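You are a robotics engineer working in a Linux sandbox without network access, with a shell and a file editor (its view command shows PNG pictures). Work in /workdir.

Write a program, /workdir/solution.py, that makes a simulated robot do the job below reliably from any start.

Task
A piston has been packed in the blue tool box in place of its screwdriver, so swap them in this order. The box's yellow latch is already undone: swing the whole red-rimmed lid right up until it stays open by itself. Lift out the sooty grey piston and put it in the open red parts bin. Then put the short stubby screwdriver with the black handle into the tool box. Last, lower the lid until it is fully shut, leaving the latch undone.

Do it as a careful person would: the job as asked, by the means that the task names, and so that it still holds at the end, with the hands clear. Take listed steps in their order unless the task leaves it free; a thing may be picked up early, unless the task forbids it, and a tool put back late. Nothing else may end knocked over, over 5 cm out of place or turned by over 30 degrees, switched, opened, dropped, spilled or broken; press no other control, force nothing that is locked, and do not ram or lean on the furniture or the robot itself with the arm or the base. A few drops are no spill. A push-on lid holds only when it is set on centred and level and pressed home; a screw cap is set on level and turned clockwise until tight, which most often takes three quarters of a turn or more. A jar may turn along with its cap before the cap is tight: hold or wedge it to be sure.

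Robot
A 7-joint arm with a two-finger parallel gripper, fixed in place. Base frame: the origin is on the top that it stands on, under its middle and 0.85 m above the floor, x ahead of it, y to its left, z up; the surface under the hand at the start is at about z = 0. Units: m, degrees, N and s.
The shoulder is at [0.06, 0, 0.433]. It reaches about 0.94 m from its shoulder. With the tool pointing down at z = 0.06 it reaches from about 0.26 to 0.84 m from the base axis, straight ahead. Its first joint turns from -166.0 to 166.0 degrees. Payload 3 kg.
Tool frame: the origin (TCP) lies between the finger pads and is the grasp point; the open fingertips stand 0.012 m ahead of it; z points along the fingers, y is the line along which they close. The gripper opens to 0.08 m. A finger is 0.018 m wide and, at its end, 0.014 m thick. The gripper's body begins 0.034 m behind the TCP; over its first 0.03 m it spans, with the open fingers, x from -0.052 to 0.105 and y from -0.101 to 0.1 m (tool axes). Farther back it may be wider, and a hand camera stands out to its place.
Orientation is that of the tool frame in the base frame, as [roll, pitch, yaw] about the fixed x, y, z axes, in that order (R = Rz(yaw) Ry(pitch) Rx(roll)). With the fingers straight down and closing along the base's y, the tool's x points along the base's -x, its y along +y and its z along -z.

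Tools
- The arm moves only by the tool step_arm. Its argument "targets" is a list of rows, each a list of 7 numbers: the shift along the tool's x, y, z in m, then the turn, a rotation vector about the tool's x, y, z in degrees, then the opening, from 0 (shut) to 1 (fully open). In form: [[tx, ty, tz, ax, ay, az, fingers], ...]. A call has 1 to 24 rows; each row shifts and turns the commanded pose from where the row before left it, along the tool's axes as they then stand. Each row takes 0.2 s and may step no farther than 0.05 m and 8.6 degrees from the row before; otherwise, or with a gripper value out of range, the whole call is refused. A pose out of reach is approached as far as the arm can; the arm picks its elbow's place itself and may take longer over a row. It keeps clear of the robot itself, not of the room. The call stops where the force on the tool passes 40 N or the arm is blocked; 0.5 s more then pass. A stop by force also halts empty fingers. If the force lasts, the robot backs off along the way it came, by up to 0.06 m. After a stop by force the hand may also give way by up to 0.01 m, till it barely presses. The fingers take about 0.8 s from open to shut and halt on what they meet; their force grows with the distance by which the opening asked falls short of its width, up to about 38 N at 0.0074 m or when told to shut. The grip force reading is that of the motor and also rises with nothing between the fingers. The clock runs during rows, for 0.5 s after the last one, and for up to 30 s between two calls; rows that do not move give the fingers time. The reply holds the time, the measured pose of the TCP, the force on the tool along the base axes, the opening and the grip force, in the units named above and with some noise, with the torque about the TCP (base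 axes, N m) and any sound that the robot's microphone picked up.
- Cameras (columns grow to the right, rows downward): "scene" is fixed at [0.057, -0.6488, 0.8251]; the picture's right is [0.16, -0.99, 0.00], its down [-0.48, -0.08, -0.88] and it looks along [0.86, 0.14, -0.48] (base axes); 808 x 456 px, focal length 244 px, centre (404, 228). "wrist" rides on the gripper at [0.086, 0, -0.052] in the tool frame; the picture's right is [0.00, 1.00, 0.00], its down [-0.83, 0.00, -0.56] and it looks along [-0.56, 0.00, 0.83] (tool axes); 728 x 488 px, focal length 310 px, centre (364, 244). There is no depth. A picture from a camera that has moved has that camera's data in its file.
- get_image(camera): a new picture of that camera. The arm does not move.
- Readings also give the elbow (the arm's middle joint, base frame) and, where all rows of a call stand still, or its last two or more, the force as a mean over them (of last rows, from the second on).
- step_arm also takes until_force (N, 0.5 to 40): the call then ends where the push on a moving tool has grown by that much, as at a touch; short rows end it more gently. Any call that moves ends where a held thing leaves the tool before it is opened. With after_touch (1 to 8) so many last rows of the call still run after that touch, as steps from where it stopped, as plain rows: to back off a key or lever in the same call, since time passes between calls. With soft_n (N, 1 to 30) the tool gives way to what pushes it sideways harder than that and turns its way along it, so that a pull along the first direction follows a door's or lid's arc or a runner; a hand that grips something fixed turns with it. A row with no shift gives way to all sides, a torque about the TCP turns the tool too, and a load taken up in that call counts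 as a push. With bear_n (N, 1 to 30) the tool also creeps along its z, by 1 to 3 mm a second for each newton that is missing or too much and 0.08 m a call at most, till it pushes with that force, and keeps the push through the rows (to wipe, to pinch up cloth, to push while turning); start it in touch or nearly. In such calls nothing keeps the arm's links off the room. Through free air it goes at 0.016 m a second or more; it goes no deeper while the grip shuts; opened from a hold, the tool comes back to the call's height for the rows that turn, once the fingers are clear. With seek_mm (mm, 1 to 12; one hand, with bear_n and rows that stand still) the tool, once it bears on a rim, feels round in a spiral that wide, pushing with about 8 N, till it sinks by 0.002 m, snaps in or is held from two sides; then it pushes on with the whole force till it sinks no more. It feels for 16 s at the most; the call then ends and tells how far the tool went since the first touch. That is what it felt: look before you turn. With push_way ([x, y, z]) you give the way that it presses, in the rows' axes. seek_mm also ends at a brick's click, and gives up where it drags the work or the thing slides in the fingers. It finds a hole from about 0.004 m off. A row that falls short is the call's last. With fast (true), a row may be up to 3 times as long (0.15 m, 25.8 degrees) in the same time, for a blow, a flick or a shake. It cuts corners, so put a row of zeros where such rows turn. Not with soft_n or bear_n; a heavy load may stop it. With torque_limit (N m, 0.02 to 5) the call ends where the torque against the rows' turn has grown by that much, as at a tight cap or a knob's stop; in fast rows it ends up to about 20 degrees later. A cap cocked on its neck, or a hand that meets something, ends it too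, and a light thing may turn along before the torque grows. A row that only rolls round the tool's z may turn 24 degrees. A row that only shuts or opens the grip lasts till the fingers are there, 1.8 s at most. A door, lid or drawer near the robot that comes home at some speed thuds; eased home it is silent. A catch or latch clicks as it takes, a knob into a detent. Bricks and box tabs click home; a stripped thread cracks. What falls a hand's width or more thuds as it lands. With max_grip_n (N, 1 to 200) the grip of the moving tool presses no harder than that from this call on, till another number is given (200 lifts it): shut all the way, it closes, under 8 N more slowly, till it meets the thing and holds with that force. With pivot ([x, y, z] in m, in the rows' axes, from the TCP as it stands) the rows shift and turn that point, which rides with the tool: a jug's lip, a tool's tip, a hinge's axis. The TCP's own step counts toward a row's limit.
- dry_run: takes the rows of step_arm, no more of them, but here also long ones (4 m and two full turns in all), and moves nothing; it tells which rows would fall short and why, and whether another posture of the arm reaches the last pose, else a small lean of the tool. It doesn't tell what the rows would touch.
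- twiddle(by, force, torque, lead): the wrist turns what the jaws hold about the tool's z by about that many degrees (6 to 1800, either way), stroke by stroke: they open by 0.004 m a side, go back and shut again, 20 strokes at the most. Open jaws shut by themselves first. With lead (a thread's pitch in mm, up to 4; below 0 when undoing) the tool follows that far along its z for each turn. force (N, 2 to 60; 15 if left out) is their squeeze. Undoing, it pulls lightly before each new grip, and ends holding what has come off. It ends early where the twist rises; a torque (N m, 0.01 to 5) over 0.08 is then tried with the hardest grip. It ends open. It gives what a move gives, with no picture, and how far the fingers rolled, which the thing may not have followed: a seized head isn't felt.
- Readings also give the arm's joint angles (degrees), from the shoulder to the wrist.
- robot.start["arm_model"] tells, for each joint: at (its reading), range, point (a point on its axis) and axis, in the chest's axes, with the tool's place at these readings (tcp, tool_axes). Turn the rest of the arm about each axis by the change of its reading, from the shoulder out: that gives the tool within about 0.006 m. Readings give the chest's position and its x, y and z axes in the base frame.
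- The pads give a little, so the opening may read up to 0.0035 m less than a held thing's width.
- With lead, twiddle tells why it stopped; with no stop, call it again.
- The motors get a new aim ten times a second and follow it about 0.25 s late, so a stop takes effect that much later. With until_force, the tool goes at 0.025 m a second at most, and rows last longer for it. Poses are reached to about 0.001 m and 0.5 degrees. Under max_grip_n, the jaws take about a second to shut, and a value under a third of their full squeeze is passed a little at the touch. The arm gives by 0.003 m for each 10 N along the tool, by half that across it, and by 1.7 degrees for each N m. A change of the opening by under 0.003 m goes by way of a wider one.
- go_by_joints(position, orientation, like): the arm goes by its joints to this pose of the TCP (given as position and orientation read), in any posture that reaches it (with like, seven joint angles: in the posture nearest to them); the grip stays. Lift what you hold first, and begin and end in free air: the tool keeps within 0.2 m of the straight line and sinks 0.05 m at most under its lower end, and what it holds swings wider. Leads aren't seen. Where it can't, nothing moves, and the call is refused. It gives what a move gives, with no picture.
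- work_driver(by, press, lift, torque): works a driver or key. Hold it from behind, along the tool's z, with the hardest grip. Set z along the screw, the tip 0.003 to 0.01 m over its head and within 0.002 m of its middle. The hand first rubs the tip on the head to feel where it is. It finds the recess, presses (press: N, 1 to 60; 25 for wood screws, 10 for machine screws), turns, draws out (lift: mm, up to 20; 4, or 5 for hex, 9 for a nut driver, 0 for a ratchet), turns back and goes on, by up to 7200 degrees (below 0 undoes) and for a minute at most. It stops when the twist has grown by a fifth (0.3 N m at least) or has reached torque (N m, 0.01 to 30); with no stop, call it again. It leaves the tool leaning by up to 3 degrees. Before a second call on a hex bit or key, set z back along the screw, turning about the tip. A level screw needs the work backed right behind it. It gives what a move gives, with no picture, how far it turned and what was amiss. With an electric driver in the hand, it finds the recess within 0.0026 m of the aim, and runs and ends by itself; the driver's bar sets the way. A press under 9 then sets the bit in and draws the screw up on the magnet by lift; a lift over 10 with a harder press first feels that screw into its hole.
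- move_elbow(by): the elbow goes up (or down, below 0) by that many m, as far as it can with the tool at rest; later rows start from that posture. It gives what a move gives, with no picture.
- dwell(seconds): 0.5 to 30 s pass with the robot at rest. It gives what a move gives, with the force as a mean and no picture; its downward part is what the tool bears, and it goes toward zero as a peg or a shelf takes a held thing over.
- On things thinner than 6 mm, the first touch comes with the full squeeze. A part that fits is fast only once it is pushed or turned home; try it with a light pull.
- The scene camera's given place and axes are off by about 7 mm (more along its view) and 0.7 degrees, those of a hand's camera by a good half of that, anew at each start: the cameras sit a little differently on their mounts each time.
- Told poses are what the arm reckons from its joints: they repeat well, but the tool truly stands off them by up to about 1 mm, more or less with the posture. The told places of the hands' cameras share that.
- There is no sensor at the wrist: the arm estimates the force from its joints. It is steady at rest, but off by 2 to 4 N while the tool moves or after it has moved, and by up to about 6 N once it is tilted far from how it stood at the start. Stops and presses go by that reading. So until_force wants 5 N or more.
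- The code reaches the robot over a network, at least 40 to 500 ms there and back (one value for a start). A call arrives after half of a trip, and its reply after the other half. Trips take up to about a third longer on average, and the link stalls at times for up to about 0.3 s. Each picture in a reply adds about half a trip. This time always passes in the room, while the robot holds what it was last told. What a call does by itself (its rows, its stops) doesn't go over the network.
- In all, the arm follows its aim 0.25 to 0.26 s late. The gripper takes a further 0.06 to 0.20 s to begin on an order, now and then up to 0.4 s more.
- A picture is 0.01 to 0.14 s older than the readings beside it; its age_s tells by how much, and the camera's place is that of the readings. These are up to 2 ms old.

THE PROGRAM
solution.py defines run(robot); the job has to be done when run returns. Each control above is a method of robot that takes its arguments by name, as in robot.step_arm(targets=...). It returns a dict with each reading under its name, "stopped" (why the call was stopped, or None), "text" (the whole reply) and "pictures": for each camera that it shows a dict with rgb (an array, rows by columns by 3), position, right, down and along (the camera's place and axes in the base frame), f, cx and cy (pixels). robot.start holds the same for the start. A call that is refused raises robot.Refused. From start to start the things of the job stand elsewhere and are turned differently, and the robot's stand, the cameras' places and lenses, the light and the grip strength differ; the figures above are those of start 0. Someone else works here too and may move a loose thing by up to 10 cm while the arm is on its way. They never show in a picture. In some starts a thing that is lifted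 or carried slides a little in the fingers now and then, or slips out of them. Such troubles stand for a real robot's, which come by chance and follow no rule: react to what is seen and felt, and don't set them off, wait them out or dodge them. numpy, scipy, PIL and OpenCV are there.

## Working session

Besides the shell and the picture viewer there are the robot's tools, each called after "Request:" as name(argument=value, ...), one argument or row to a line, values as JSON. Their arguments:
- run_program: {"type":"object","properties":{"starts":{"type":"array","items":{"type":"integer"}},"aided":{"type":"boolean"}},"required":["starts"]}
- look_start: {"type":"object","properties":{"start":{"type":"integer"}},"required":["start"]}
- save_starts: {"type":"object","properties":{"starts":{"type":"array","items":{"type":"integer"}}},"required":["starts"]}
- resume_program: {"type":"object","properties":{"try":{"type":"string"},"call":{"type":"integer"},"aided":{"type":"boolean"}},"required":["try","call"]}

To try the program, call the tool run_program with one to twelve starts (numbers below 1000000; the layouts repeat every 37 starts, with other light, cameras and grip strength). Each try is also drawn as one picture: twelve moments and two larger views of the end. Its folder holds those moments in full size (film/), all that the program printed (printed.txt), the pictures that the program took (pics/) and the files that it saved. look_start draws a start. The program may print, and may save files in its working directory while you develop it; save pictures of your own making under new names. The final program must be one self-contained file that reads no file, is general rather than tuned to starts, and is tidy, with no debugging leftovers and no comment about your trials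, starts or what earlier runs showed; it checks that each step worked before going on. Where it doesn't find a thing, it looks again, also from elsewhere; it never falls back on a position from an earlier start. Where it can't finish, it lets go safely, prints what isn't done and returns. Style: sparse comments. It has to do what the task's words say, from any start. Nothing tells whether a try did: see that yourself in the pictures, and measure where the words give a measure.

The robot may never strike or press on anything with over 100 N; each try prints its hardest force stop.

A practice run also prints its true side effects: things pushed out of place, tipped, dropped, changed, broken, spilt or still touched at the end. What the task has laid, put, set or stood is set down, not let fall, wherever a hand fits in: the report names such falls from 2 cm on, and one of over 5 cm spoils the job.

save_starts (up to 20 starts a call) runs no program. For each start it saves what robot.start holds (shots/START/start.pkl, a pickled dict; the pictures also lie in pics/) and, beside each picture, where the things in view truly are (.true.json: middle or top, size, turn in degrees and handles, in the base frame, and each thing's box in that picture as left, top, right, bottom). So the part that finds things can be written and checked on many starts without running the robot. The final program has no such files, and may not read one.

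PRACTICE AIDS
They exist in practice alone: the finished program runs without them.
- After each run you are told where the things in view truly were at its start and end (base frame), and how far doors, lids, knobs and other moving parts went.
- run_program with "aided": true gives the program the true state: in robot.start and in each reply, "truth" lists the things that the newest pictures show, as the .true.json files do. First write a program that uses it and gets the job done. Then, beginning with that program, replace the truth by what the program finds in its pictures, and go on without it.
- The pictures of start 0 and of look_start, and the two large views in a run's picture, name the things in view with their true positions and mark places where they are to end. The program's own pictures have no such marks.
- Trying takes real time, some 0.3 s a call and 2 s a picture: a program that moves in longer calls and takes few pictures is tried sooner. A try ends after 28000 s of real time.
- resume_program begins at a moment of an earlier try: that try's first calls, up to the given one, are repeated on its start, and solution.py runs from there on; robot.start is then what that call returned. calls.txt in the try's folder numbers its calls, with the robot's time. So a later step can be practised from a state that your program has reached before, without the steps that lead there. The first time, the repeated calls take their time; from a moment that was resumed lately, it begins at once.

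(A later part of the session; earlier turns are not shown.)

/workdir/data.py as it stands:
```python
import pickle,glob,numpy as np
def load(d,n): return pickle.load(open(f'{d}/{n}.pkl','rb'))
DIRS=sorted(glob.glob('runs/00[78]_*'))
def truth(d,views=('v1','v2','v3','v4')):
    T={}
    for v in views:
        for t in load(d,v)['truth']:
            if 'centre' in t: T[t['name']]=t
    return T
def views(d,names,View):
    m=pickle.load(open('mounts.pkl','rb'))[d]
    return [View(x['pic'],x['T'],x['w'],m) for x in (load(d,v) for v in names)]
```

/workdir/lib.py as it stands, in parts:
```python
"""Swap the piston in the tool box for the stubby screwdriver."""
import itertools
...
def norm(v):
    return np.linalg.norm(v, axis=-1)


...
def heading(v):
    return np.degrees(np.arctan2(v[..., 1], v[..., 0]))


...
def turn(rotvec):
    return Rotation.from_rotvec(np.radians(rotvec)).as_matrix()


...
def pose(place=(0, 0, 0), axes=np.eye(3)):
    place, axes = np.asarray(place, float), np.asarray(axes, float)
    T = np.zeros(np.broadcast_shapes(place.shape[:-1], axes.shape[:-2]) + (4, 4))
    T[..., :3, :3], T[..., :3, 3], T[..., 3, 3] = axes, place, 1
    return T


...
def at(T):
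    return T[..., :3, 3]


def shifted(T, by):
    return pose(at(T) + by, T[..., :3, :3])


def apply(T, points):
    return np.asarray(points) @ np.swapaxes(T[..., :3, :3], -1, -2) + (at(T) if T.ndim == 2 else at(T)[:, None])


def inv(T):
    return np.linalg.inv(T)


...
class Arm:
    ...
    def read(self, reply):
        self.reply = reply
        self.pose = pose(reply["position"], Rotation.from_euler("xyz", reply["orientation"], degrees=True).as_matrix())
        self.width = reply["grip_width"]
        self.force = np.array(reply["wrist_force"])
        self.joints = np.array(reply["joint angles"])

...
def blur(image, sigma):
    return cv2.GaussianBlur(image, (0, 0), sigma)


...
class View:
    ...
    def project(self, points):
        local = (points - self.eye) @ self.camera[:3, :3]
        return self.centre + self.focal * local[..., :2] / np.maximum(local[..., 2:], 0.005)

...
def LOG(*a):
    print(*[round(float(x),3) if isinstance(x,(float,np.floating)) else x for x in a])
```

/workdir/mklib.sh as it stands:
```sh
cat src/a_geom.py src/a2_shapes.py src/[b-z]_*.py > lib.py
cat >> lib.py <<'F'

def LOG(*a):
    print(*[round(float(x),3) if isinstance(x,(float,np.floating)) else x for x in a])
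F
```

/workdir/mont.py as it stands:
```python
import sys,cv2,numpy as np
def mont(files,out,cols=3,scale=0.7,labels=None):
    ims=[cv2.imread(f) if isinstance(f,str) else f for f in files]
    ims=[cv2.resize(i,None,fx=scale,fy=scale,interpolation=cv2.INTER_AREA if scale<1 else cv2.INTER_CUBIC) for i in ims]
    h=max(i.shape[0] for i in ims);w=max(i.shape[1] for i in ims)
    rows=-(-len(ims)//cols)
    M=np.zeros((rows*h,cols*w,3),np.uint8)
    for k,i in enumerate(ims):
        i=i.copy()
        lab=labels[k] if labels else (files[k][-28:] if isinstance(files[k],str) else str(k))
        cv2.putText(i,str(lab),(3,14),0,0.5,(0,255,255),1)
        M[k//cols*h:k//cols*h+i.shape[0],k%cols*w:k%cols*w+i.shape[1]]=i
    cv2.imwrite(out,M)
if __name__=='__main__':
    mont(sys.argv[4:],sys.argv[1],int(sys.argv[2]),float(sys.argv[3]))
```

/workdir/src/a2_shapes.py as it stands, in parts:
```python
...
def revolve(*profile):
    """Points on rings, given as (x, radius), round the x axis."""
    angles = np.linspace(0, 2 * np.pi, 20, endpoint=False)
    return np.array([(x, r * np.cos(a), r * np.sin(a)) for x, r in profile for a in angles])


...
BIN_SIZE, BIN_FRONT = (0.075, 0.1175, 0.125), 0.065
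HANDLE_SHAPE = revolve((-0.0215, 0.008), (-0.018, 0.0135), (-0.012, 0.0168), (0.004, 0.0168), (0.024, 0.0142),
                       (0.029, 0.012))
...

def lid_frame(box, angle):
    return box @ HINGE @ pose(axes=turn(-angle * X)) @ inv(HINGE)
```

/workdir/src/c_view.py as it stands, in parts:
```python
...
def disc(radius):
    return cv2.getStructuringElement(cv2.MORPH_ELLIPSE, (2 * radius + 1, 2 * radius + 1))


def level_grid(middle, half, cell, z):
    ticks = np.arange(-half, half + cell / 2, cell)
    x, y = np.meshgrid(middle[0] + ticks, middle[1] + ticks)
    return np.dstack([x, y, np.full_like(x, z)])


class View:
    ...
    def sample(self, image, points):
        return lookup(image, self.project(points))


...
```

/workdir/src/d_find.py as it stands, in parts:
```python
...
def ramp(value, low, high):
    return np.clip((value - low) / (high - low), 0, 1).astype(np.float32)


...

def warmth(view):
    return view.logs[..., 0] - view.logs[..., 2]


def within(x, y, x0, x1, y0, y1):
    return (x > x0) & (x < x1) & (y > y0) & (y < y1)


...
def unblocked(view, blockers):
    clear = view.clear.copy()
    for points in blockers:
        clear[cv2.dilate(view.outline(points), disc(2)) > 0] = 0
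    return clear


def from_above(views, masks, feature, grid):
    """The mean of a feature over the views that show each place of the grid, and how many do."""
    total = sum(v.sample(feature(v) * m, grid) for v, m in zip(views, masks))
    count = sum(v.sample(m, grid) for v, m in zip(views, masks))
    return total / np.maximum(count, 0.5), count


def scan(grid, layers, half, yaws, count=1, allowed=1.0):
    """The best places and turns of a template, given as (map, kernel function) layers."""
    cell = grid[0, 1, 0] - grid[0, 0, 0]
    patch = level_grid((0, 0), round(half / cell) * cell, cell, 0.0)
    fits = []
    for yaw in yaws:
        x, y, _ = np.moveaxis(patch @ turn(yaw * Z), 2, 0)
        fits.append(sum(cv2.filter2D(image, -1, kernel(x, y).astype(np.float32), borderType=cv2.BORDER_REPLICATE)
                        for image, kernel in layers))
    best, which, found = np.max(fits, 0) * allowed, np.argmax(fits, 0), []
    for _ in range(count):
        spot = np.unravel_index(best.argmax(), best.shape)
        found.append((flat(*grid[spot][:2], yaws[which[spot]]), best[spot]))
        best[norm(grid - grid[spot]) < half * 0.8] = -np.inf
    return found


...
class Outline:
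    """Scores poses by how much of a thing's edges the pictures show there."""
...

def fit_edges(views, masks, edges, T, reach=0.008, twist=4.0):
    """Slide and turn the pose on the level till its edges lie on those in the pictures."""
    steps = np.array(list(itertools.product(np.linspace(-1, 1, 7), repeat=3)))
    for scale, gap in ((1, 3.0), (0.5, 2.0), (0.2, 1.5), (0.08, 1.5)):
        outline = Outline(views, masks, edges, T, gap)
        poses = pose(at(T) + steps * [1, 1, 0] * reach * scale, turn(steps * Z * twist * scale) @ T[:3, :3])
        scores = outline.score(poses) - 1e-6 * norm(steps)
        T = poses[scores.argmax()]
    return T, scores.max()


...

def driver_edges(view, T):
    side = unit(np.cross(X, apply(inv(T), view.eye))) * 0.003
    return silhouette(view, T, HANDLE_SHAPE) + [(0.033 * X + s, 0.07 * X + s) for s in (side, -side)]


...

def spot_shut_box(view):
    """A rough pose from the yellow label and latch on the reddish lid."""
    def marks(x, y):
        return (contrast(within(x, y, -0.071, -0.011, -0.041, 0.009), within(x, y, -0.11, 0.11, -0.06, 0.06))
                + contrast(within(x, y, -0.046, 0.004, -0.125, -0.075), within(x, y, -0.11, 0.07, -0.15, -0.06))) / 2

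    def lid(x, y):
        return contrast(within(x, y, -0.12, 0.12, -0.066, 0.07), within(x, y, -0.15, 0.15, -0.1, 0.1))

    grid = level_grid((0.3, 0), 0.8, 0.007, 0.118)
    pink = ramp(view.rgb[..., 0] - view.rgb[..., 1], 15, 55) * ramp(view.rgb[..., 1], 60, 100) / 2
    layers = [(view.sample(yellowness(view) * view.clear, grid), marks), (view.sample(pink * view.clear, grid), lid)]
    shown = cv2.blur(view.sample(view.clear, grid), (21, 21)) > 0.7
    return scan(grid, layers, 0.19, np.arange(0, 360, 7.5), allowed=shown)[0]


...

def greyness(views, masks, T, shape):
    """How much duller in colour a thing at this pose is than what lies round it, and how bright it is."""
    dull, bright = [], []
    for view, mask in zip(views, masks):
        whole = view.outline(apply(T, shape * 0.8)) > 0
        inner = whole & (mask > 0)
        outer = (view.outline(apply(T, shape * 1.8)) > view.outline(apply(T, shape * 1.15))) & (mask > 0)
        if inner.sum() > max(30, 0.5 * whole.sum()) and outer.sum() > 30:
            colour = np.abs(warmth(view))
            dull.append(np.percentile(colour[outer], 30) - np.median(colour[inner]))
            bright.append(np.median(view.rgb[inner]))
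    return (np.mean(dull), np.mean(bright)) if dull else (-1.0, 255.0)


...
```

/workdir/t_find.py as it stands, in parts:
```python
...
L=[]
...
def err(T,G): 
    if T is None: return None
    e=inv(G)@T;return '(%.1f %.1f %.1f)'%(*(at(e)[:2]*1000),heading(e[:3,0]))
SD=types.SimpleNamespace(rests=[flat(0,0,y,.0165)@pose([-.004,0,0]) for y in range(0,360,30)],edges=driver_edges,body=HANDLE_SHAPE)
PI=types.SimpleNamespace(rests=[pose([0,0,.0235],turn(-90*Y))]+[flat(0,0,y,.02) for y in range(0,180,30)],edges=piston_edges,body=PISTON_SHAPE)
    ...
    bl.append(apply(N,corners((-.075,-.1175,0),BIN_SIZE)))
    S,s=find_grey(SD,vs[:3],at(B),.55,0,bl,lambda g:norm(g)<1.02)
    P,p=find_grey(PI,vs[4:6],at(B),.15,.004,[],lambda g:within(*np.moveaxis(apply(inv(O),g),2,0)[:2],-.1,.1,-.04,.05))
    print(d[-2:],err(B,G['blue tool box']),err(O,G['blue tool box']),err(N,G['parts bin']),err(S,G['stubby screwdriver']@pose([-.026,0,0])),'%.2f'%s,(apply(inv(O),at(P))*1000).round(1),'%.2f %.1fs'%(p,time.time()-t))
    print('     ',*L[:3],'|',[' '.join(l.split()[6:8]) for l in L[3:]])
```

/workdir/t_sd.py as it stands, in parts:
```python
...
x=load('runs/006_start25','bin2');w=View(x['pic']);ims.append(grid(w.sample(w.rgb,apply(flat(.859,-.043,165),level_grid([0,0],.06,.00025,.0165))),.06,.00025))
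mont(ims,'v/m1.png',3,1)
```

```bash
cd /workdir; cat > t_w.py <<'E'
from lib import *
from data import *
from mont import mont
ims=[];big=[]
for d in [x for x in DIRS if x[-2:] in('37','50','66','73','53','65')]:
    b=truth(d)['stubby screwdriver']
    for w in views(d,['v2','v3'],View):
        u,v=w.project(np.array(b['centre'])).astype(int)
        f=blur(w.rgb,1);W=(f[...,0]-f[...,2])/(f[...,0]+f[...,2]+4)*2
        g=np.repeat(np.clip(W*500+30,0,255)[...,None],3,2)
        a=np.vstack([255*(w.rgb[v-45:v+45,u-45:u+45,::-1]/255)**.7,g[v-45:v+45,u-45:u+45]]).astype(np.uint8);ims.append(a)
    if d[-2:] in('37','50'): big.append(np.hstack([255*(w.rgb[...,::-1]/255)**.7,g]).astype(np.uint8))
mont(ims,'v/m1.png',12,1.35);cv2.imwrite('v/m1.png',np.vstack([cv2.imread('v/m1.png')[:,:1456],big[1]]))
E
python t_w.py
```

```text
(no output)
```

View /workdir/v/m1.png

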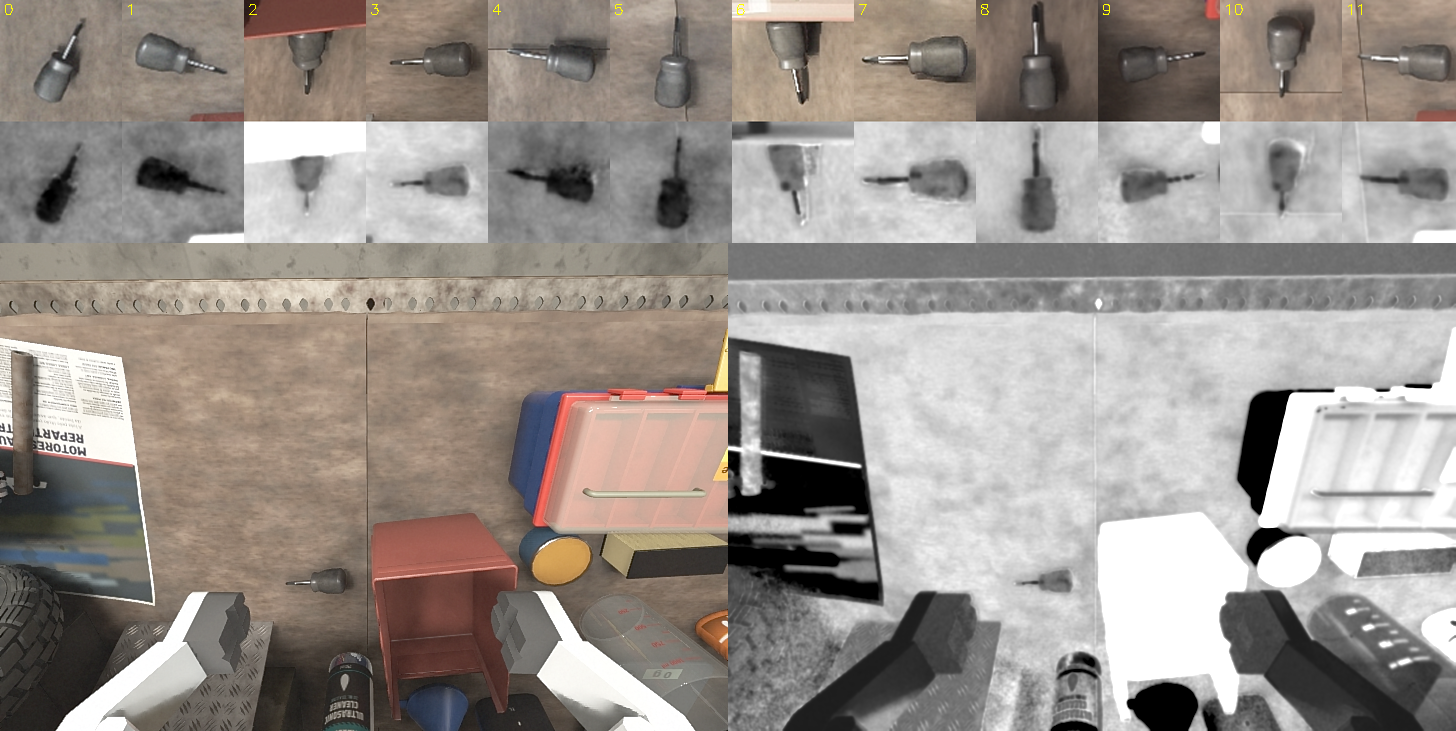

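```bash
cd /workdir; python - <<'E'
s=open('src/d_find.py').read()
s=s[:s.index('def greyness')]
a=s.index('def driver_edges');b=s.index('def spot_shut_box');s=s[:a]+s[b:]
s=s.replace('''def warmth(view):
    return view.logs[..., 0] - view.logs[..., 2]
''','''def warmth(view, against=2):
    """Red against blue (or green), which shadows hardly change."""
    red, other = blur(view.rgb[..., 0], 1), blur(view.rgb[..., against], 1)
    return 2 * (red - other) / (red + other + 4)
''')
s=s.replace('''def fit_edges(views, masks, edges, T, reach=0.008, twist=4.0):
    """Slide and turn the pose on the level till its edges lie on those in the pictures."""
    steps = np.array(list(itertools.product(np.linspace(-1, 1, 7), repeat=3)))
    for scale, gap in ((1, 3.0), (0.5, 2.0), (0.2, 1.5), (0.08, 1.5)):
        outline = Outline(views, masks, edges, T, gap)
        poses = pose(at(T) + steps * [1, 1, 0] * reach * scale, turn(steps * Z * twist * scale) @ T[:3, :3])
        scores = outline.score(poses) - 1e-6 * norm(steps)
        T = poses[scores.argmax()]
    return T, scores.max()
''','''def nudge(T, score, reach, twist):
    """The best of the poses slid and turned a little on the level."""
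    steps = np.array(list(itertools.product(np.linspace(-1, 1, 7), repeat=3)))
    poses = pose(at(T) + steps * [1, 1, 0] * reach, turn(steps * Z * twist) @ T[:3, :3])
    scores = score(poses) - 1e-6 * norm(steps)
    return poses[scores.argmax()], scores.max()


def fit_edges(views, masks, edges, T, reach=0.008, twist=4.0):
    for scale, gap in ((1, 3.0), (0.5, 2.0), (0.2, 1.5), (0.08, 1.5)):
        T, score = nudge(T, Outline(views, masks, edges, T, gap).score, reach * scale, twist * scale)
    return T, score
''')
s+='''class Bench:
    """The bench's colour, taken from round the box, against which grey things show."""

    def __init__(self, views, box, blockers):
        grid = level_grid((0, 0), 0.22, 0.005, 0.0)
        ring = apply(box, grid[np.abs(grid[..., 1]) < 0.11])
        self.tone = [np.median(np.concatenate([
            v.sample(warmth(v, against), ring)[v.sample(unblocked(v, blockers), ring) > 0.99] for v in views]))
            for against in (2, 1)]

    def bare(self, view):
        return (np.abs(warmth(view) - self.tone[0]) < 0.11) & (np.abs(warmth(view, 1) - self.tone[1]) < 0.08)

    def greyness(self, view):
        cooler = self.tone[0] - warmth(view)
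        return ramp(cooler, 0.02, 0.2) * ramp(cooler, 0.65, 0.42)


class Silhouette:
    """Scores poses by how well a thing's silhouette goes with the grey in the pictures."""

    def __init__(self, views, masks, greys, parts, T):
        self.parts = []
        grid = level_grid(at(T), 0.09, 0.0015, T[2, 3])
        for view, mask, grey in zip(views, masks, greys):
            drawn = np.max([view.outline(apply(T, part)) for part in parts], 0).astype(np.float32)
            inside = view.sample(blur(drawn, 1), grid)
            seen = view.sample(mask, grid) > 0.99
            share = (inside * seen).sum() / max(inside.sum(), 300)
            if share > 0.5:
                used = (cv2.dilate(inside, disc(7)) > 0.5) & seen
                self.parts.append((view, grey, apply(inv(T), grid[used][::3]), inside[used][::3], share))

    def score(self, poses):
        total, weight = np.zeros(len(poses)), 0.0
        for view, grey, points, inside, share in self.parts:
            values = view.sample(grey, apply(poses, points))
            match = values @ (inside - inside.mean()) / len(inside) / inside.std() / np.hypot(values.std(1), 0.08)
            total, weight = total + share**3 * match, weight + share**3
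        return total / max(weight, 0.5)


def find_grey(thing, views, bench, near, half, floor, blockers, allowed):
    """The likeliest pose of the piston or screwdriver on a level floor, and its score."""
    masks = [unblocked(view, blockers) for view in views]
    greys = [bench.greyness(view) for view in views]
    best = None, 0.0
    for rest, yaws in thing.rests:
        def footprint(x, y):
            inner, outer = (thing.covers(rest, x, y, margin) for margin in (0.0, 0.016))
            outer &= ~thing.covers(rest, x, y, 0.006)
            return inner / inner.sum() - 1.5 * outer / outer.sum()

        grid = level_grid(near, half, 0.0025, floor + rest[2, 3])
        image, count = from_above(views, masks, dict(zip(views, greys)).get, grid)
        image = np.where(count > 0.5, image, 0.15).astype(np.float32)
        for guess, match in scan(grid, [(image, footprint)], thing.radius + 0.016, yaws, 4, allowed(grid)):
            if match < 0.1:
                break
            T = shifted(guess @ rest, floor * Z)
            for scale in (1, 0.4, 0.12):
                T, score = nudge(T, Silhouette(views, masks, greys, thing.parts, T).score, 0.009 * scale, 15 * scale)
            LOG('  grey', *at(T), heading(T[:3, 0]), match, score)
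            if score > best[1]:
                best = T, score
    return best


'''
s=s.replace("best[norm(grid - grid[spot]) < half * 0.8]","best[norm(grid - grid[spot]) < 0.04]")
open('src/d_find.py','w').write(s)
s=open('src/a2_shapes.py').read()
a=s.index('HANDLE_SHAPE');b=s.index('\n\ndef lid_frame')
s=s[:a]+s[b:]+'''class Thing:
    """A grey thing that is round about its x axis; its origin is where it is gripped."""

    def __init__(self, name, profiles, rests):
        self.name, self.rests = name, rests
        self.parts = [revolve(*profile) for profile in profiles]
        self.points = np.vstack(self.parts)
        self.radius = norm(self.points).max()

    def covers(self, rest, x, y, margin):
        if stands(rest):
            return np.hypot(x, y) < self.points[:, 1].max() + margin
        spans = [(part.min(0) - margin, part.max(0) + margin) for part in self.parts]
        return np.any([within(x, y, low[0], high[0], low[1], high[1]) for low, high in spans], 0)


def stands(T):
    return abs(T[2, 0]) > 0.7


PISTON = Thing("piston", [[(-0.0235, 0.02), (0, 0.02), (0.0235, 0.02)]],
               [(pose(0.0235 * Z, turn(-90 * Y)), [0]), (pose(0.02 * Z), np.arange(0, 180, 15))])
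DRIVER = Thing("screwdriver",
               [[(-0.0215, 0.008), (-0.018, 0.0135), (-0.012, 0.0165), (0.004, 0.0165), (0.024, 0.014), (0.029, 0.012)],
                [(0.029, 0.003), (0.043, 0.003), (0.056, 0.003), (0.068, 0.003), (0.073, 0.001)]],
               [(pose(0.0165 * Z), np.arange(0, 360, 10))])


'''
open('src/a2_shapes.py','w').write(s)
s=open('t_find.py').read()
s='\n'.join(l for l in s.split('\n') if not l.startswith(('SD=','PI=')))
s=s.replace("find_grey(SD,vs[:3],","find_grey(DRIVER,vs[:3],Bench(vs[:4],B,bl),").replace("find_grey(PI,vs[4:6],","find_grey(PISTON,vs[4:6],Bench(vs[:4],B,bl),")
s=s.replace("err(B,G['blue tool box']),err(O,G['blue tool box']),err(N,G['parts bin']),","").replace("time.time()-t))\n    print('     ',*L[:3],'|',[' '.join(l.split()[6:8]) for l in L[3:]])","time.time()-t),' '.join('/'.join(l.split()[5:7]) for l in L[3:]))")
open('t_find.py','w').write(s)
E
sh mklib.sh; python t_find.py
```

```text
37 (0.2 0.3 2.0) 0.89 [ 0.3 -8.  27.5] 0.81 2.3s 0.79/0.89 0.54/0.61 0.50/0.59 0.41/0.45 0.76/0.81 0.66/0.73
39 (1.4 0.9 2.2) 0.88 [-0.1 -8.2 27.5] 0.79 2.4s 0.75/0.88 0.47/0.74 0.46/0.59 0.46/0.59 0.75/0.79 0.11/0.24 0.64/0.73
67 (1.6 1.7 12.0) 0.73 [-0.3 -7.2 27.5] 0.83 2.3s 0.63/0.73 0.49/0.70 0.44/0.59 0.41/0.39 0.77/0.83 0.67/0.72
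38 (5.7 -1.6 -3.6) 0.87 [-0.4 -8.  27.5] 0.84 2.4s 0.77/0.87 0.45/0.42 0.42/0.61 0.40/0.44 0.76/0.84 0.67/0.75
49 (-1.7 1.6 0.4) 0.87 [-0.  -7.1 27.5] 0.88 2.4s 0.76/0.87 0.44/0.60 0.42/0.58 0.41/0.46 0.85/0.88 0.74/0.74
50 (1.6 1.3 -5.0) 0.87 [ 0.6 -8.1 27.5] 0.79 2.3s 0.69/0.87 0.52/0.61 0.51/0.60 0.50/0.64 0.69/0.79 0.65/0.75
51 (3.3 -0.7 -3.4) 0.81 [ 0.2 -8.6 27.5] 0.82 2.5s 0.67/0.81 0.62/0.70 0.51/0.62 0.48/0.61 0.76/0.82 0.16/0.31 0.68/0.75 0.14/0.35
53 (1.4 -2.1 -5.4) 0.86 [-0.1 -6.7 27.5] 0.90 2.4s 0.70/0.86 0.55/0.60 0.43/0.51 0.43/0.56 0.89/0.90 0.75/0.74
61 (1.2 0.1 -2.4) 0.85 [-0.5 -7.9 27.5] 0.83 2.5s 0.69/0.85 0.47/0.69 0.45/0.51 0.44/0.57 0.80/0.83 0.68/0.73
64 (12.6 -0.7 -173.6) 0.71 [-0.9 -6.7 27.5] 0.87 2.5s 0.58/0.61 0.52/0.71 0.47/0.53 0.45/0.56 0.84/0.87 0.23/0.37 0.70/0.71 0.23/0.40
65 (-0.2 -1.2 -3.6) 0.89 [-0.7 -7.7 27.5] 0.86 2.4s 0.66/0.89 0.52/0.73 0.48/0.60 0.45/0.58 0.78/0.86 0.70/0.74
66 (3.3 0.9 1.0) 0.89 [-1.  -7.5 27.5] 0.84 2.4s 0.77/0.89 0.67/0.68 0.46/0.54 0.46/0.59 0.76/0.84 0.15/0.28 0.64/0.73 0.12/0.27
70 (0.4 2.5 0.6) 0.88 [-0.4 -7.1 27.5] 0.81 2.5s 0.79/0.88 0.47/0.58 0.44/0.60 0.40/0.43 0.75/0.81 0.16/0.31 0.67/0.76 0.16/0.37
71 (4.4 -3.4 -1.4) 0.85 [-0.8 -8.  27.5] 0.83 2.4s 0.64/0.85 0.48/0.46 0.39/0.42 0.38/0.79 0.78/0.83 0.13/0.28 0.70/0.75 0.12/0.28
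73 (5.8 -1.0 -1.6) 0.82 [-0.7 -7.7 27.5] 0.86 2.4s 0.63/0.82 0.49/0.59 0.45/0.58 0.44/0.61 0.79/0.86 0.71/0.75
```

```bash
cd /workdir && ls && cat mklib.sh && cat src/a_geom.py src/a2_shapes.py
```

```text
base.py
data.py
handv.py
lib.py
mklib.sh
mont.py
mounts.pkl
pics
pk.py
runs
shots
solution.py
src
start0
t_cal.py
t_find.py
t_mean.py
t_sd.py
t_w.py
tab.py
v
cat src/a_geom.py src/a2_shapes.py src/[b-z]_*.py > lib.py
cat >> lib.py <<'F'

def LOG(*a):
    print(*[round(float(x),3) if isinstance(x,(float,np.floating)) else x for x in a])
F
"""Swap the piston in the tool box for the stubby screwdriver."""
import itertools

import cv2
import numpy as np
from scipy.optimize import least_squares
from scipy.spatial.transform import Rotation

X, Y, Z = np.eye(3)
DOWN = np.diag([-1.0, 1.0, -1.0])
FULL_OPENING = 0.08


class Failed(Exception):
    pass


# ---------------------------------------------------------------- geometry

def norm(v):
    return np.linalg.norm(v, axis=-1)


def unit(v):
    v = np.asarray(v, float)
    return v / np.maximum(norm(v), 1e-9)[..., None]


def dot(a, b):
    return (a * b).sum(-1)


def wrap(degrees):
    return (degrees + 180) % 360 - 180


def heading(v):
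    return np.degrees(np.arctan2(v[..., 1], v[..., 0]))


def angle_about(axis, a, b):
    return np.degrees(np.arctan2(dot(np.cross(a, b), axis), dot(a, b)))


def turn(rotvec):
    return Rotation.from_rotvec(np.radians(rotvec)).as_matrix()


def rotvec(matrix):
    return np.degrees(Rotation.from_matrix(matrix).as_rotvec())


def pose(place=(0, 0, 0), axes=np.eye(3)):
    place, axes = np.asarray(place, float), np.asarray(axes, float)
    T = np.zeros(np.broadcast_shapes(place.shape[:-1], axes.shape[:-2]) + (4, 4))
    T[..., :3, :3], T[..., :3, 3], T[..., 3, 3] = axes, place, 1
    return T


def flat(x, y, yaw, z=0.0):
    c, s = np.cos(np.radians(yaw)), np.sin(np.radians(yaw))
    return np.array([[c, -s, 0, x], [s, c, 0, y], [0, 0, 1, z], [0, 0, 0, 1.0]])


def at(T):
    return T[..., :3, 3]


def shifted(T, by):
    return pose(at(T) + by, T[..., :3, :3])


def apply(T, points):
    return np.asarray(points) @ np.swapaxes(T[..., :3, :3], -1, -2) + (at(T) if T.ndim == 2 else at(T)[:, None])


def inv(T):
    return np.linalg.inv(T)


def hand_axes(yaw, lean=(0, 0, 0)):
    """Fingers down, spun by yaw, then leant by a level rotation vector."""
    return turn(lean) @ turn(np.multiply.outer(yaw, Z)) @ DOWN


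def yaw_and_lean(T):
    along = T[:3, 2]
    lean = unit(np.cross(-Z, along)) * np.degrees(np.arccos(np.clip(-along[2], -1, 1)))
    return heading(-turn(-lean) @ T[:3, 0]), lean


# ---------------------------------------------------------------- the arm

SHOULDER = np.array([0.06, 0.0, 0.433])
UPPER_ARM, FOREARM, ELBOW_OFFSET, WRIST_OFFSET, HAND_LENGTH = 0.316, 0.384, 0.0825, 0.088, 0.207
JOINT_LOW = np.array([-164, -99, -164, 6, -164, -33, -209])
JOINT_HIGH = np.array([164, 99, 164, 174, 164, 179, 119])


class Posture:
    """Elbow-up inverse kinematics for a stack of tool poses."""

    def __init__(self, T, swivel=0.0):
        T = T.reshape(-1, 4, 4)
        upper, lower = np.hypot(UPPER_ARM, ELBOW_OFFSET), np.hypot(FOREARM, ELBOW_OFFSET)
        swivel = np.radians(np.broadcast_to(swivel, len(T)))[:, None]
        tool = T[:, :3, 2]
        flange = at(T) - HAND_LENGTH * tool
        forearm = unit(flange - SHOULDER)
        for _ in range(8):
            out = unit(forearm - tool * dot(forearm, tool)[:, None])
            wrist = flange - WRIST_OFFSET * out
            span = norm(wrist - SHOULDER)[:, None]
            line = (wrist - SHOULDER) / span
            level = unit(np.cross(Z, line))
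            elbow_axis = level * np.cos(swivel) + np.cross(line, level) * np.sin(swivel)
            up = np.cross(line, elbow_axis)
            bend = np.arccos(np.clip((lower**2 + span**2 - upper**2) / (2 * lower * span), -1, 1))
            bend += np.arctan2(ELBOW_OFFSET, FOREARM)
            forearm = line * np.cos(bend) - up * np.sin(bend)
        rise = np.arccos(np.clip((upper**2 + span**2 - lower**2) / (2 * upper * span), -1, 1))
        rise += np.arctan2(ELBOW_OFFSET, UPPER_ARM)
        upper_arm = line * np.cos(rise) + up * np.sin(rise)
        shoulder_axis = unit(np.cross(Z, upper_arm))
        shoulder_axis *= np.where(dot(shoulder_axis, level) < 0, -1, 1)[:, None]
        self.wrist, self.forearm, self.wrist_axis = wrist, forearm, np.cross(out, tool)
        self.joints = np.stack([
            angle_about(Z, Y, shoulder_axis), angle_about(shoulder_axis, Z, upper_arm),
            angle_about(upper_arm, shoulder_axis, elbow_axis), angle_about(elbow_axis, upper_arm, forearm) % 360,
            angle_about(forearm, elbow_axis, self.wrist_axis), angle_about(self.wrist_axis, forearm, tool),
            wrap(angle_about(tool, self.wrist_axis, T[:, :3, 1]) + 45) - 45], 1)
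        self.slack = upper + lower - span[:, 0]
        self.joint_room = np.minimum(self.joints - JOINT_LOW, JOINT_HIGH - self.joints).min(1)
        self.reached = (self.slack > 0.004) & (self.joint_room > 4) & (self.joints[:, 5] > 8)


# ---------------------------------------------------------------- shapes of the things, in m

def corners(low, high):
    return np.array(list(itertools.product(*zip(low, high))), float)


def revolve(*profile):
    """Points on rings, given as (x, radius), round the x axis."""
    angles = np.linspace(0, 2 * np.pi, 20, endpoint=False)
    return np.array([(x, r * np.cos(a), r * np.sin(a)) for x, r in profile for a in angles])


FINGER_PARTS = [((-0.01, -0.001, -0.009), (0.01, 0.015, 0.012)), ((-0.011, 0.008, -0.018), (0.011, 0.022, -0.008)),
                ((-0.012, 0.012, -0.037), (0.012, 0.027, -0.017))]

# The box's y points from the latch to the hinge, the bin's from its low front to its back.
FLOOR, BOX_RIM, LID_OPEN, LATCH_WIDTH = 0.004, 0.088, 100.0, 0.05
HINGE = pose((0, 0.073, 0.089))
BOX_HULL = np.vstack([corners((-0.1205, -0.063, 0.07), (0.1205, 0.071, BOX_RIM)),
                      corners((-0.11, -0.052, 0), (0.11, 0.06, 0.07))])
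LID_SLAB = (-0.122, -0.068, 0.089), (0.122, 0.073, 0.125)
LATCH_SLAB = (-0.046, -0.117, 0.096), (0.004, -0.066, 0.109)
BIN_SIZE, BIN_FRONT = (0.075, 0.1175, 0.125), 0.065


def lid_frame(box, angle):
    return box @ HINGE @ pose(axes=turn(-angle * X)) @ inv(HINGE)


class Thing:
    """A grey thing that is round about its x axis; its origin is where it is gripped."""

    def __init__(self, name, profiles, rests):
        self.name, self.rests = name, rests
        self.parts = [revolve(*profile) for profile in profiles]
        self.points = np.vstack(self.parts)
        self.radius = norm(self.points).max()

    def covers(self, rest, x, y, margin):
        if stands(rest):
            return np.hypot(x, y) < self.points[:, 1].max() + margin
        spans = [(part.min(0) - margin, part.max(0) + margin) for part in self.parts]
        return np.any([within(x, y, low[0], high[0], low[1], high[1]) for low, high in spans], 0)


def stands(T):
    return abs(T[2, 0]) > 0.7


PISTON = Thing("piston", [[(-0.0235, 0.02), (0, 0.02), (0.0235, 0.02)]],
               [(pose(0.0235 * Z, turn(-90 * Y)), [0]), (pose(0.02 * Z), np.arange(0, 180, 15))])
DRIVER = Thing("screwdriver",
               [[(-0.0215, 0.008), (-0.018, 0.0135), (-0.012, 0.0165), (0.004, 0.0165), (0.024, 0.014), (0.029, 0.012)],
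                [(0.029, 0.003), (0.043, 0.003), (0.056, 0.003), (0.068, 0.003), (0.073, 0.001)]],
               [(pose(0.0165 * Z), np.arange(0, 360, 10))])
```

```bash
cd /workdir && cat src/b_arm.py src/c_view.py
```

```text
class Arm:
    """Turns absolute tool poses into the robot's relative rows."""

    def __init__(self, robot):
        self.robot = robot
        self.read(robot.start)
        self.aim = self.pose
        self.fingers = 0.0 if robot.start["grip_force"] > 3 else min(1.0, self.width / FULL_OPENING)

    def read(self, reply):
        self.reply = reply
        self.pose = pose(reply["position"], Rotation.from_euler("xyz", reply["orientation"], degrees=True).as_matrix())
        self.width = reply["grip_width"]
        self.force = np.array(reply["wrist_force"])
        self.joints = np.array(reply["joint angles"])

    def follow(self, poses, step=0.04, spin=8.0, **options):
        """Go through the poses; False if the arm stopped or fell short."""
        rows, ends, last = [], [], self.aim
        for goal in poses:
            shift, twist = at(goal) - at(last), rotvec(last[:3, :3].T @ goal[:3, :3])
            count = int(max(1, np.ceil(norm(shift) / step), np.ceil(norm(twist) / spin)))
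            for _ in range(count):
                rows.append([*(shift / count @ last[:3, :3]).tolist(), *(twist / count).tolist(), float(self.fingers)])
                last = pose(at(last) + shift / count, last[:3, :3] @ turn(twist / count))
                ends.append(last)
        for first in range(0, len(rows), 24):
            self.read(self.robot.step_arm(targets=rows[first:first + 24], **options))
            self.aim = ends[first:first + 24][-1]
            miss = inv(self.aim) @ self.pose
            if (self.reply["stopped"] or "out of reach" in self.reply["text"]
                    or norm(at(miss)) > 0.012 or norm(rotvec(miss[:3, :3])) > 5):
                self.aim = self.pose
                return False
        return True

    def move(self, goal, **options):
        return self.follow([goal], **options)

    def grip(self, opening, **options):
        self.fingers = float(np.clip(opening / FULL_OPENING, 0, 1))
        self.follow([self.aim, self.aim], **options)

    def sweep(self, goal):
        """Poses on a straight way to the goal, spinning the way that the last joint allows."""
        (yaw0, lean0), (yaw1, lean1) = yaw_and_lean(self.aim), yaw_and_lean(goal)
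        bearing0, bearing1 = heading(at(self.aim) - SHOULDER), heading(at(goal) - SHOULDER)
        near0, near1 = bearing0 - self.joints[6], bearing1 - Posture(goal).joints[0, 6]
        yaw0, yaw1 = near0 + wrap(yaw0 - near0), near1 + wrap(yaw1 - near1)
        shift = at(goal) - at(self.aim)
        count = int(max(norm(shift) / 0.038, (abs(yaw1 - yaw0) + norm(lean1 - lean0)) / 7.9)) + 1
        t = np.arange(1, count + 1) / count
        return pose(at(self.aim) + np.outer(t, shift),
                    hand_axes(yaw0 + t * (yaw1 - yaw0), lean0 + np.outer(t, lean1 - lean0)))

    def set_elbow(self, swivel=0.0, within=4.0):
        wanted = Posture(self.aim, swivel).joints[0]
        if np.abs(wanted - self.joints).max() < within:
            return
        angles = Rotation.from_matrix(self.aim[:3, :3]).as_euler("xyz", degrees=True)
        try:
            self.read(self.robot.go_by_joints(position=at(self.aim).tolist(), orientation=angles.tolist(),
                                              like=wanted.tolist()))
        except self.robot.Refused:
            return
        if self.reply["stopped"]:
            self.aim = self.pose


# ---------------------------------------------------------------- pictures

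def blur(image, sigma):
    return cv2.GaussianBlur(image, (0, 0), sigma)


def disc(radius):
    return cv2.getStructuringElement(cv2.MORPH_ELLIPSE, (2 * radius + 1, 2 * radius + 1))


def level_grid(middle, half, cell, z):
    ticks = np.arange(-half, half + cell / 2, cell)
    x, y = np.meshgrid(middle[0] + ticks, middle[1] + ticks)
    return np.dstack([x, y, np.full_like(x, z)])


class View:
    """A picture with its camera; `hand` and `width` blank out the fingers."""

    def __init__(self, picture, hand=None, width=FULL_OPENING, mount=np.eye(4)):
        self.rgb = np.asarray(picture["rgb"], np.float32)
        self.focal, self.centre = picture["f"], np.array([picture["cx"], picture["cy"]]) - 0.5
        axes = np.column_stack([picture["right"], picture["down"], picture["along"]])
        self.told = pose(picture["position"], Rotation.from_matrix(axes).as_matrix())
        self.hand, self.width = hand, width
        self.logs = np.log(blur(self.rgb, 0.8) + 6)
        self.remount(mount)

    def remount(self, mount):
        self.camera = self.told @ mount
        self.eye = at(self.camera)
        hidden = np.zeros(self.rgb.shape[:2], np.uint8)
        if self.hand is not None:
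            for side, (low, high) in itertools.product((1, -1), FINGER_PARTS):
                hidden |= self.outline(apply(self.hand, (corners(low, high) + self.width / 2 * Y) * [1, side, 1]))
            hidden[-20:] = 1
        self.clear = 1 - cv2.dilate(hidden, disc(8)).astype(np.float32)

    def project(self, points):
        local = (points - self.eye) @ self.camera[:3, :3]
        return self.centre + self.focal * local[..., :2] / np.maximum(local[..., 2:], 0.005)

    def ground(self, pixels, z, camera=None):
        camera = self.camera if camera is None else camera
        slope = (np.asarray(pixels) - self.centre) / self.focal
        ray = slope @ camera[:3, :2].T + camera[:3, 2]
        return at(camera) + ray * (z - camera[2, 3]) / np.minimum(ray[..., 2:], -1e-3)

    def outline(self, points):
        mask = np.zeros(self.rgb.shape[:2], np.uint8)
        hull = cv2.convexHull(np.clip(self.project(points) * 8, -1e5, 1e5).round().astype(np.int32))
        return cv2.fillConvexPoly(mask, hull, 1, shift=3)

    def sample(self, image, points):
        return lookup(image, self.project(points))


def lookup(image, pixels):
    grid = np.clip(pixels, -9, 9999).astype(np.float32).reshape(-1, pixels.shape[-2], 2)
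    return cv2.remap(image, grid, None, cv2.INTER_LINEAR).reshape(pixels.shape[:-1] + image.shape[2:])


def peak_offset(before, top, after):
    return 0.5 * (before - after) / min(before - 2 * top + after, -1e-9)


def bench_matches(views, middle):
    """Pixel pairs that show the same spot of the bench top."""
    cell, half, play = 0.0015, 14, 18
    grid = level_grid(middle, 0.5, cell, 0.0)
    maps = []
    for view in views:
        top = view.sample(view.logs.mean(2), grid)
        grain = np.clip(blur(top, 0.8) - blur(top, 4), -0.08, 0.08)
        maps.append((grain, cv2.erode(view.sample(view.clear, grid), np.ones((45, 45))) > 0.99))
    ticks = range(half + play, len(grid) - half - play, 16)
    matches = []
    for (first, (a, seen_a)), (second, (b, seen_b)) in itertools.combinations(zip(views, maps), 2):
        pairs = []
        for r, c in itertools.product(ticks, ticks):
            if not (seen_a[r, c] and seen_b[r, c]):
                continue
            wide = half + play
            fit = cv2.matchTemplate(b[r - wide:r + wide + 1, c - wide:c + wide + 1],
                                    a[r - half:r + half + 1, c - half:c + half + 1], cv2.TM_CCOEFF_NORMED)
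            _, best, _, (x, y) = cv2.minMaxLoc(fit)
            if best > 0.6 and 0 < x < 2 * play and 0 < y < 2 * play:
                shift = [x - play + peak_offset(*fit[y, x - 1:x + 2]), y - play + peak_offset(*fit[y - 1:y + 2, x]), 0]
                pairs.append([first.project(grid[r, c]), second.project(grid[r, c] + cell * np.array(shift))])
        if pairs:
            matches.append((first, second, np.array(pairs)))
    return matches


def find_mount(views, middle):
    """How the hand camera sits off its told place, and how many matches bear that out."""
    matches = bench_matches(views, middle)
    if not matches:
        return np.eye(4), 0

    def mount(x):
        return pose(x[:3] * 0.003, turn(x[3:] * 0.3))

    def gaps(x):
        M = mount(x)
        return np.concatenate([a.ground(p[:, 0], 0, a.told @ M) - b.ground(p[:, 1], 0, b.told @ M)
                               for a, b, p in matches])[:, :2]

    x = np.zeros(6)
    for scale in (0.008, 0.004, 0.002, 0.001, 0.001, 0.001):
        weight = 1 / (1 + (norm(gaps(x))[:, None] / scale) ** 2) / 0.003
        x = least_squares(lambda x: np.concatenate([(weight * gaps(x)).ravel(), x]), x).x
    return mount(x), int((norm(gaps(x)) < 0.0012).sum())
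```

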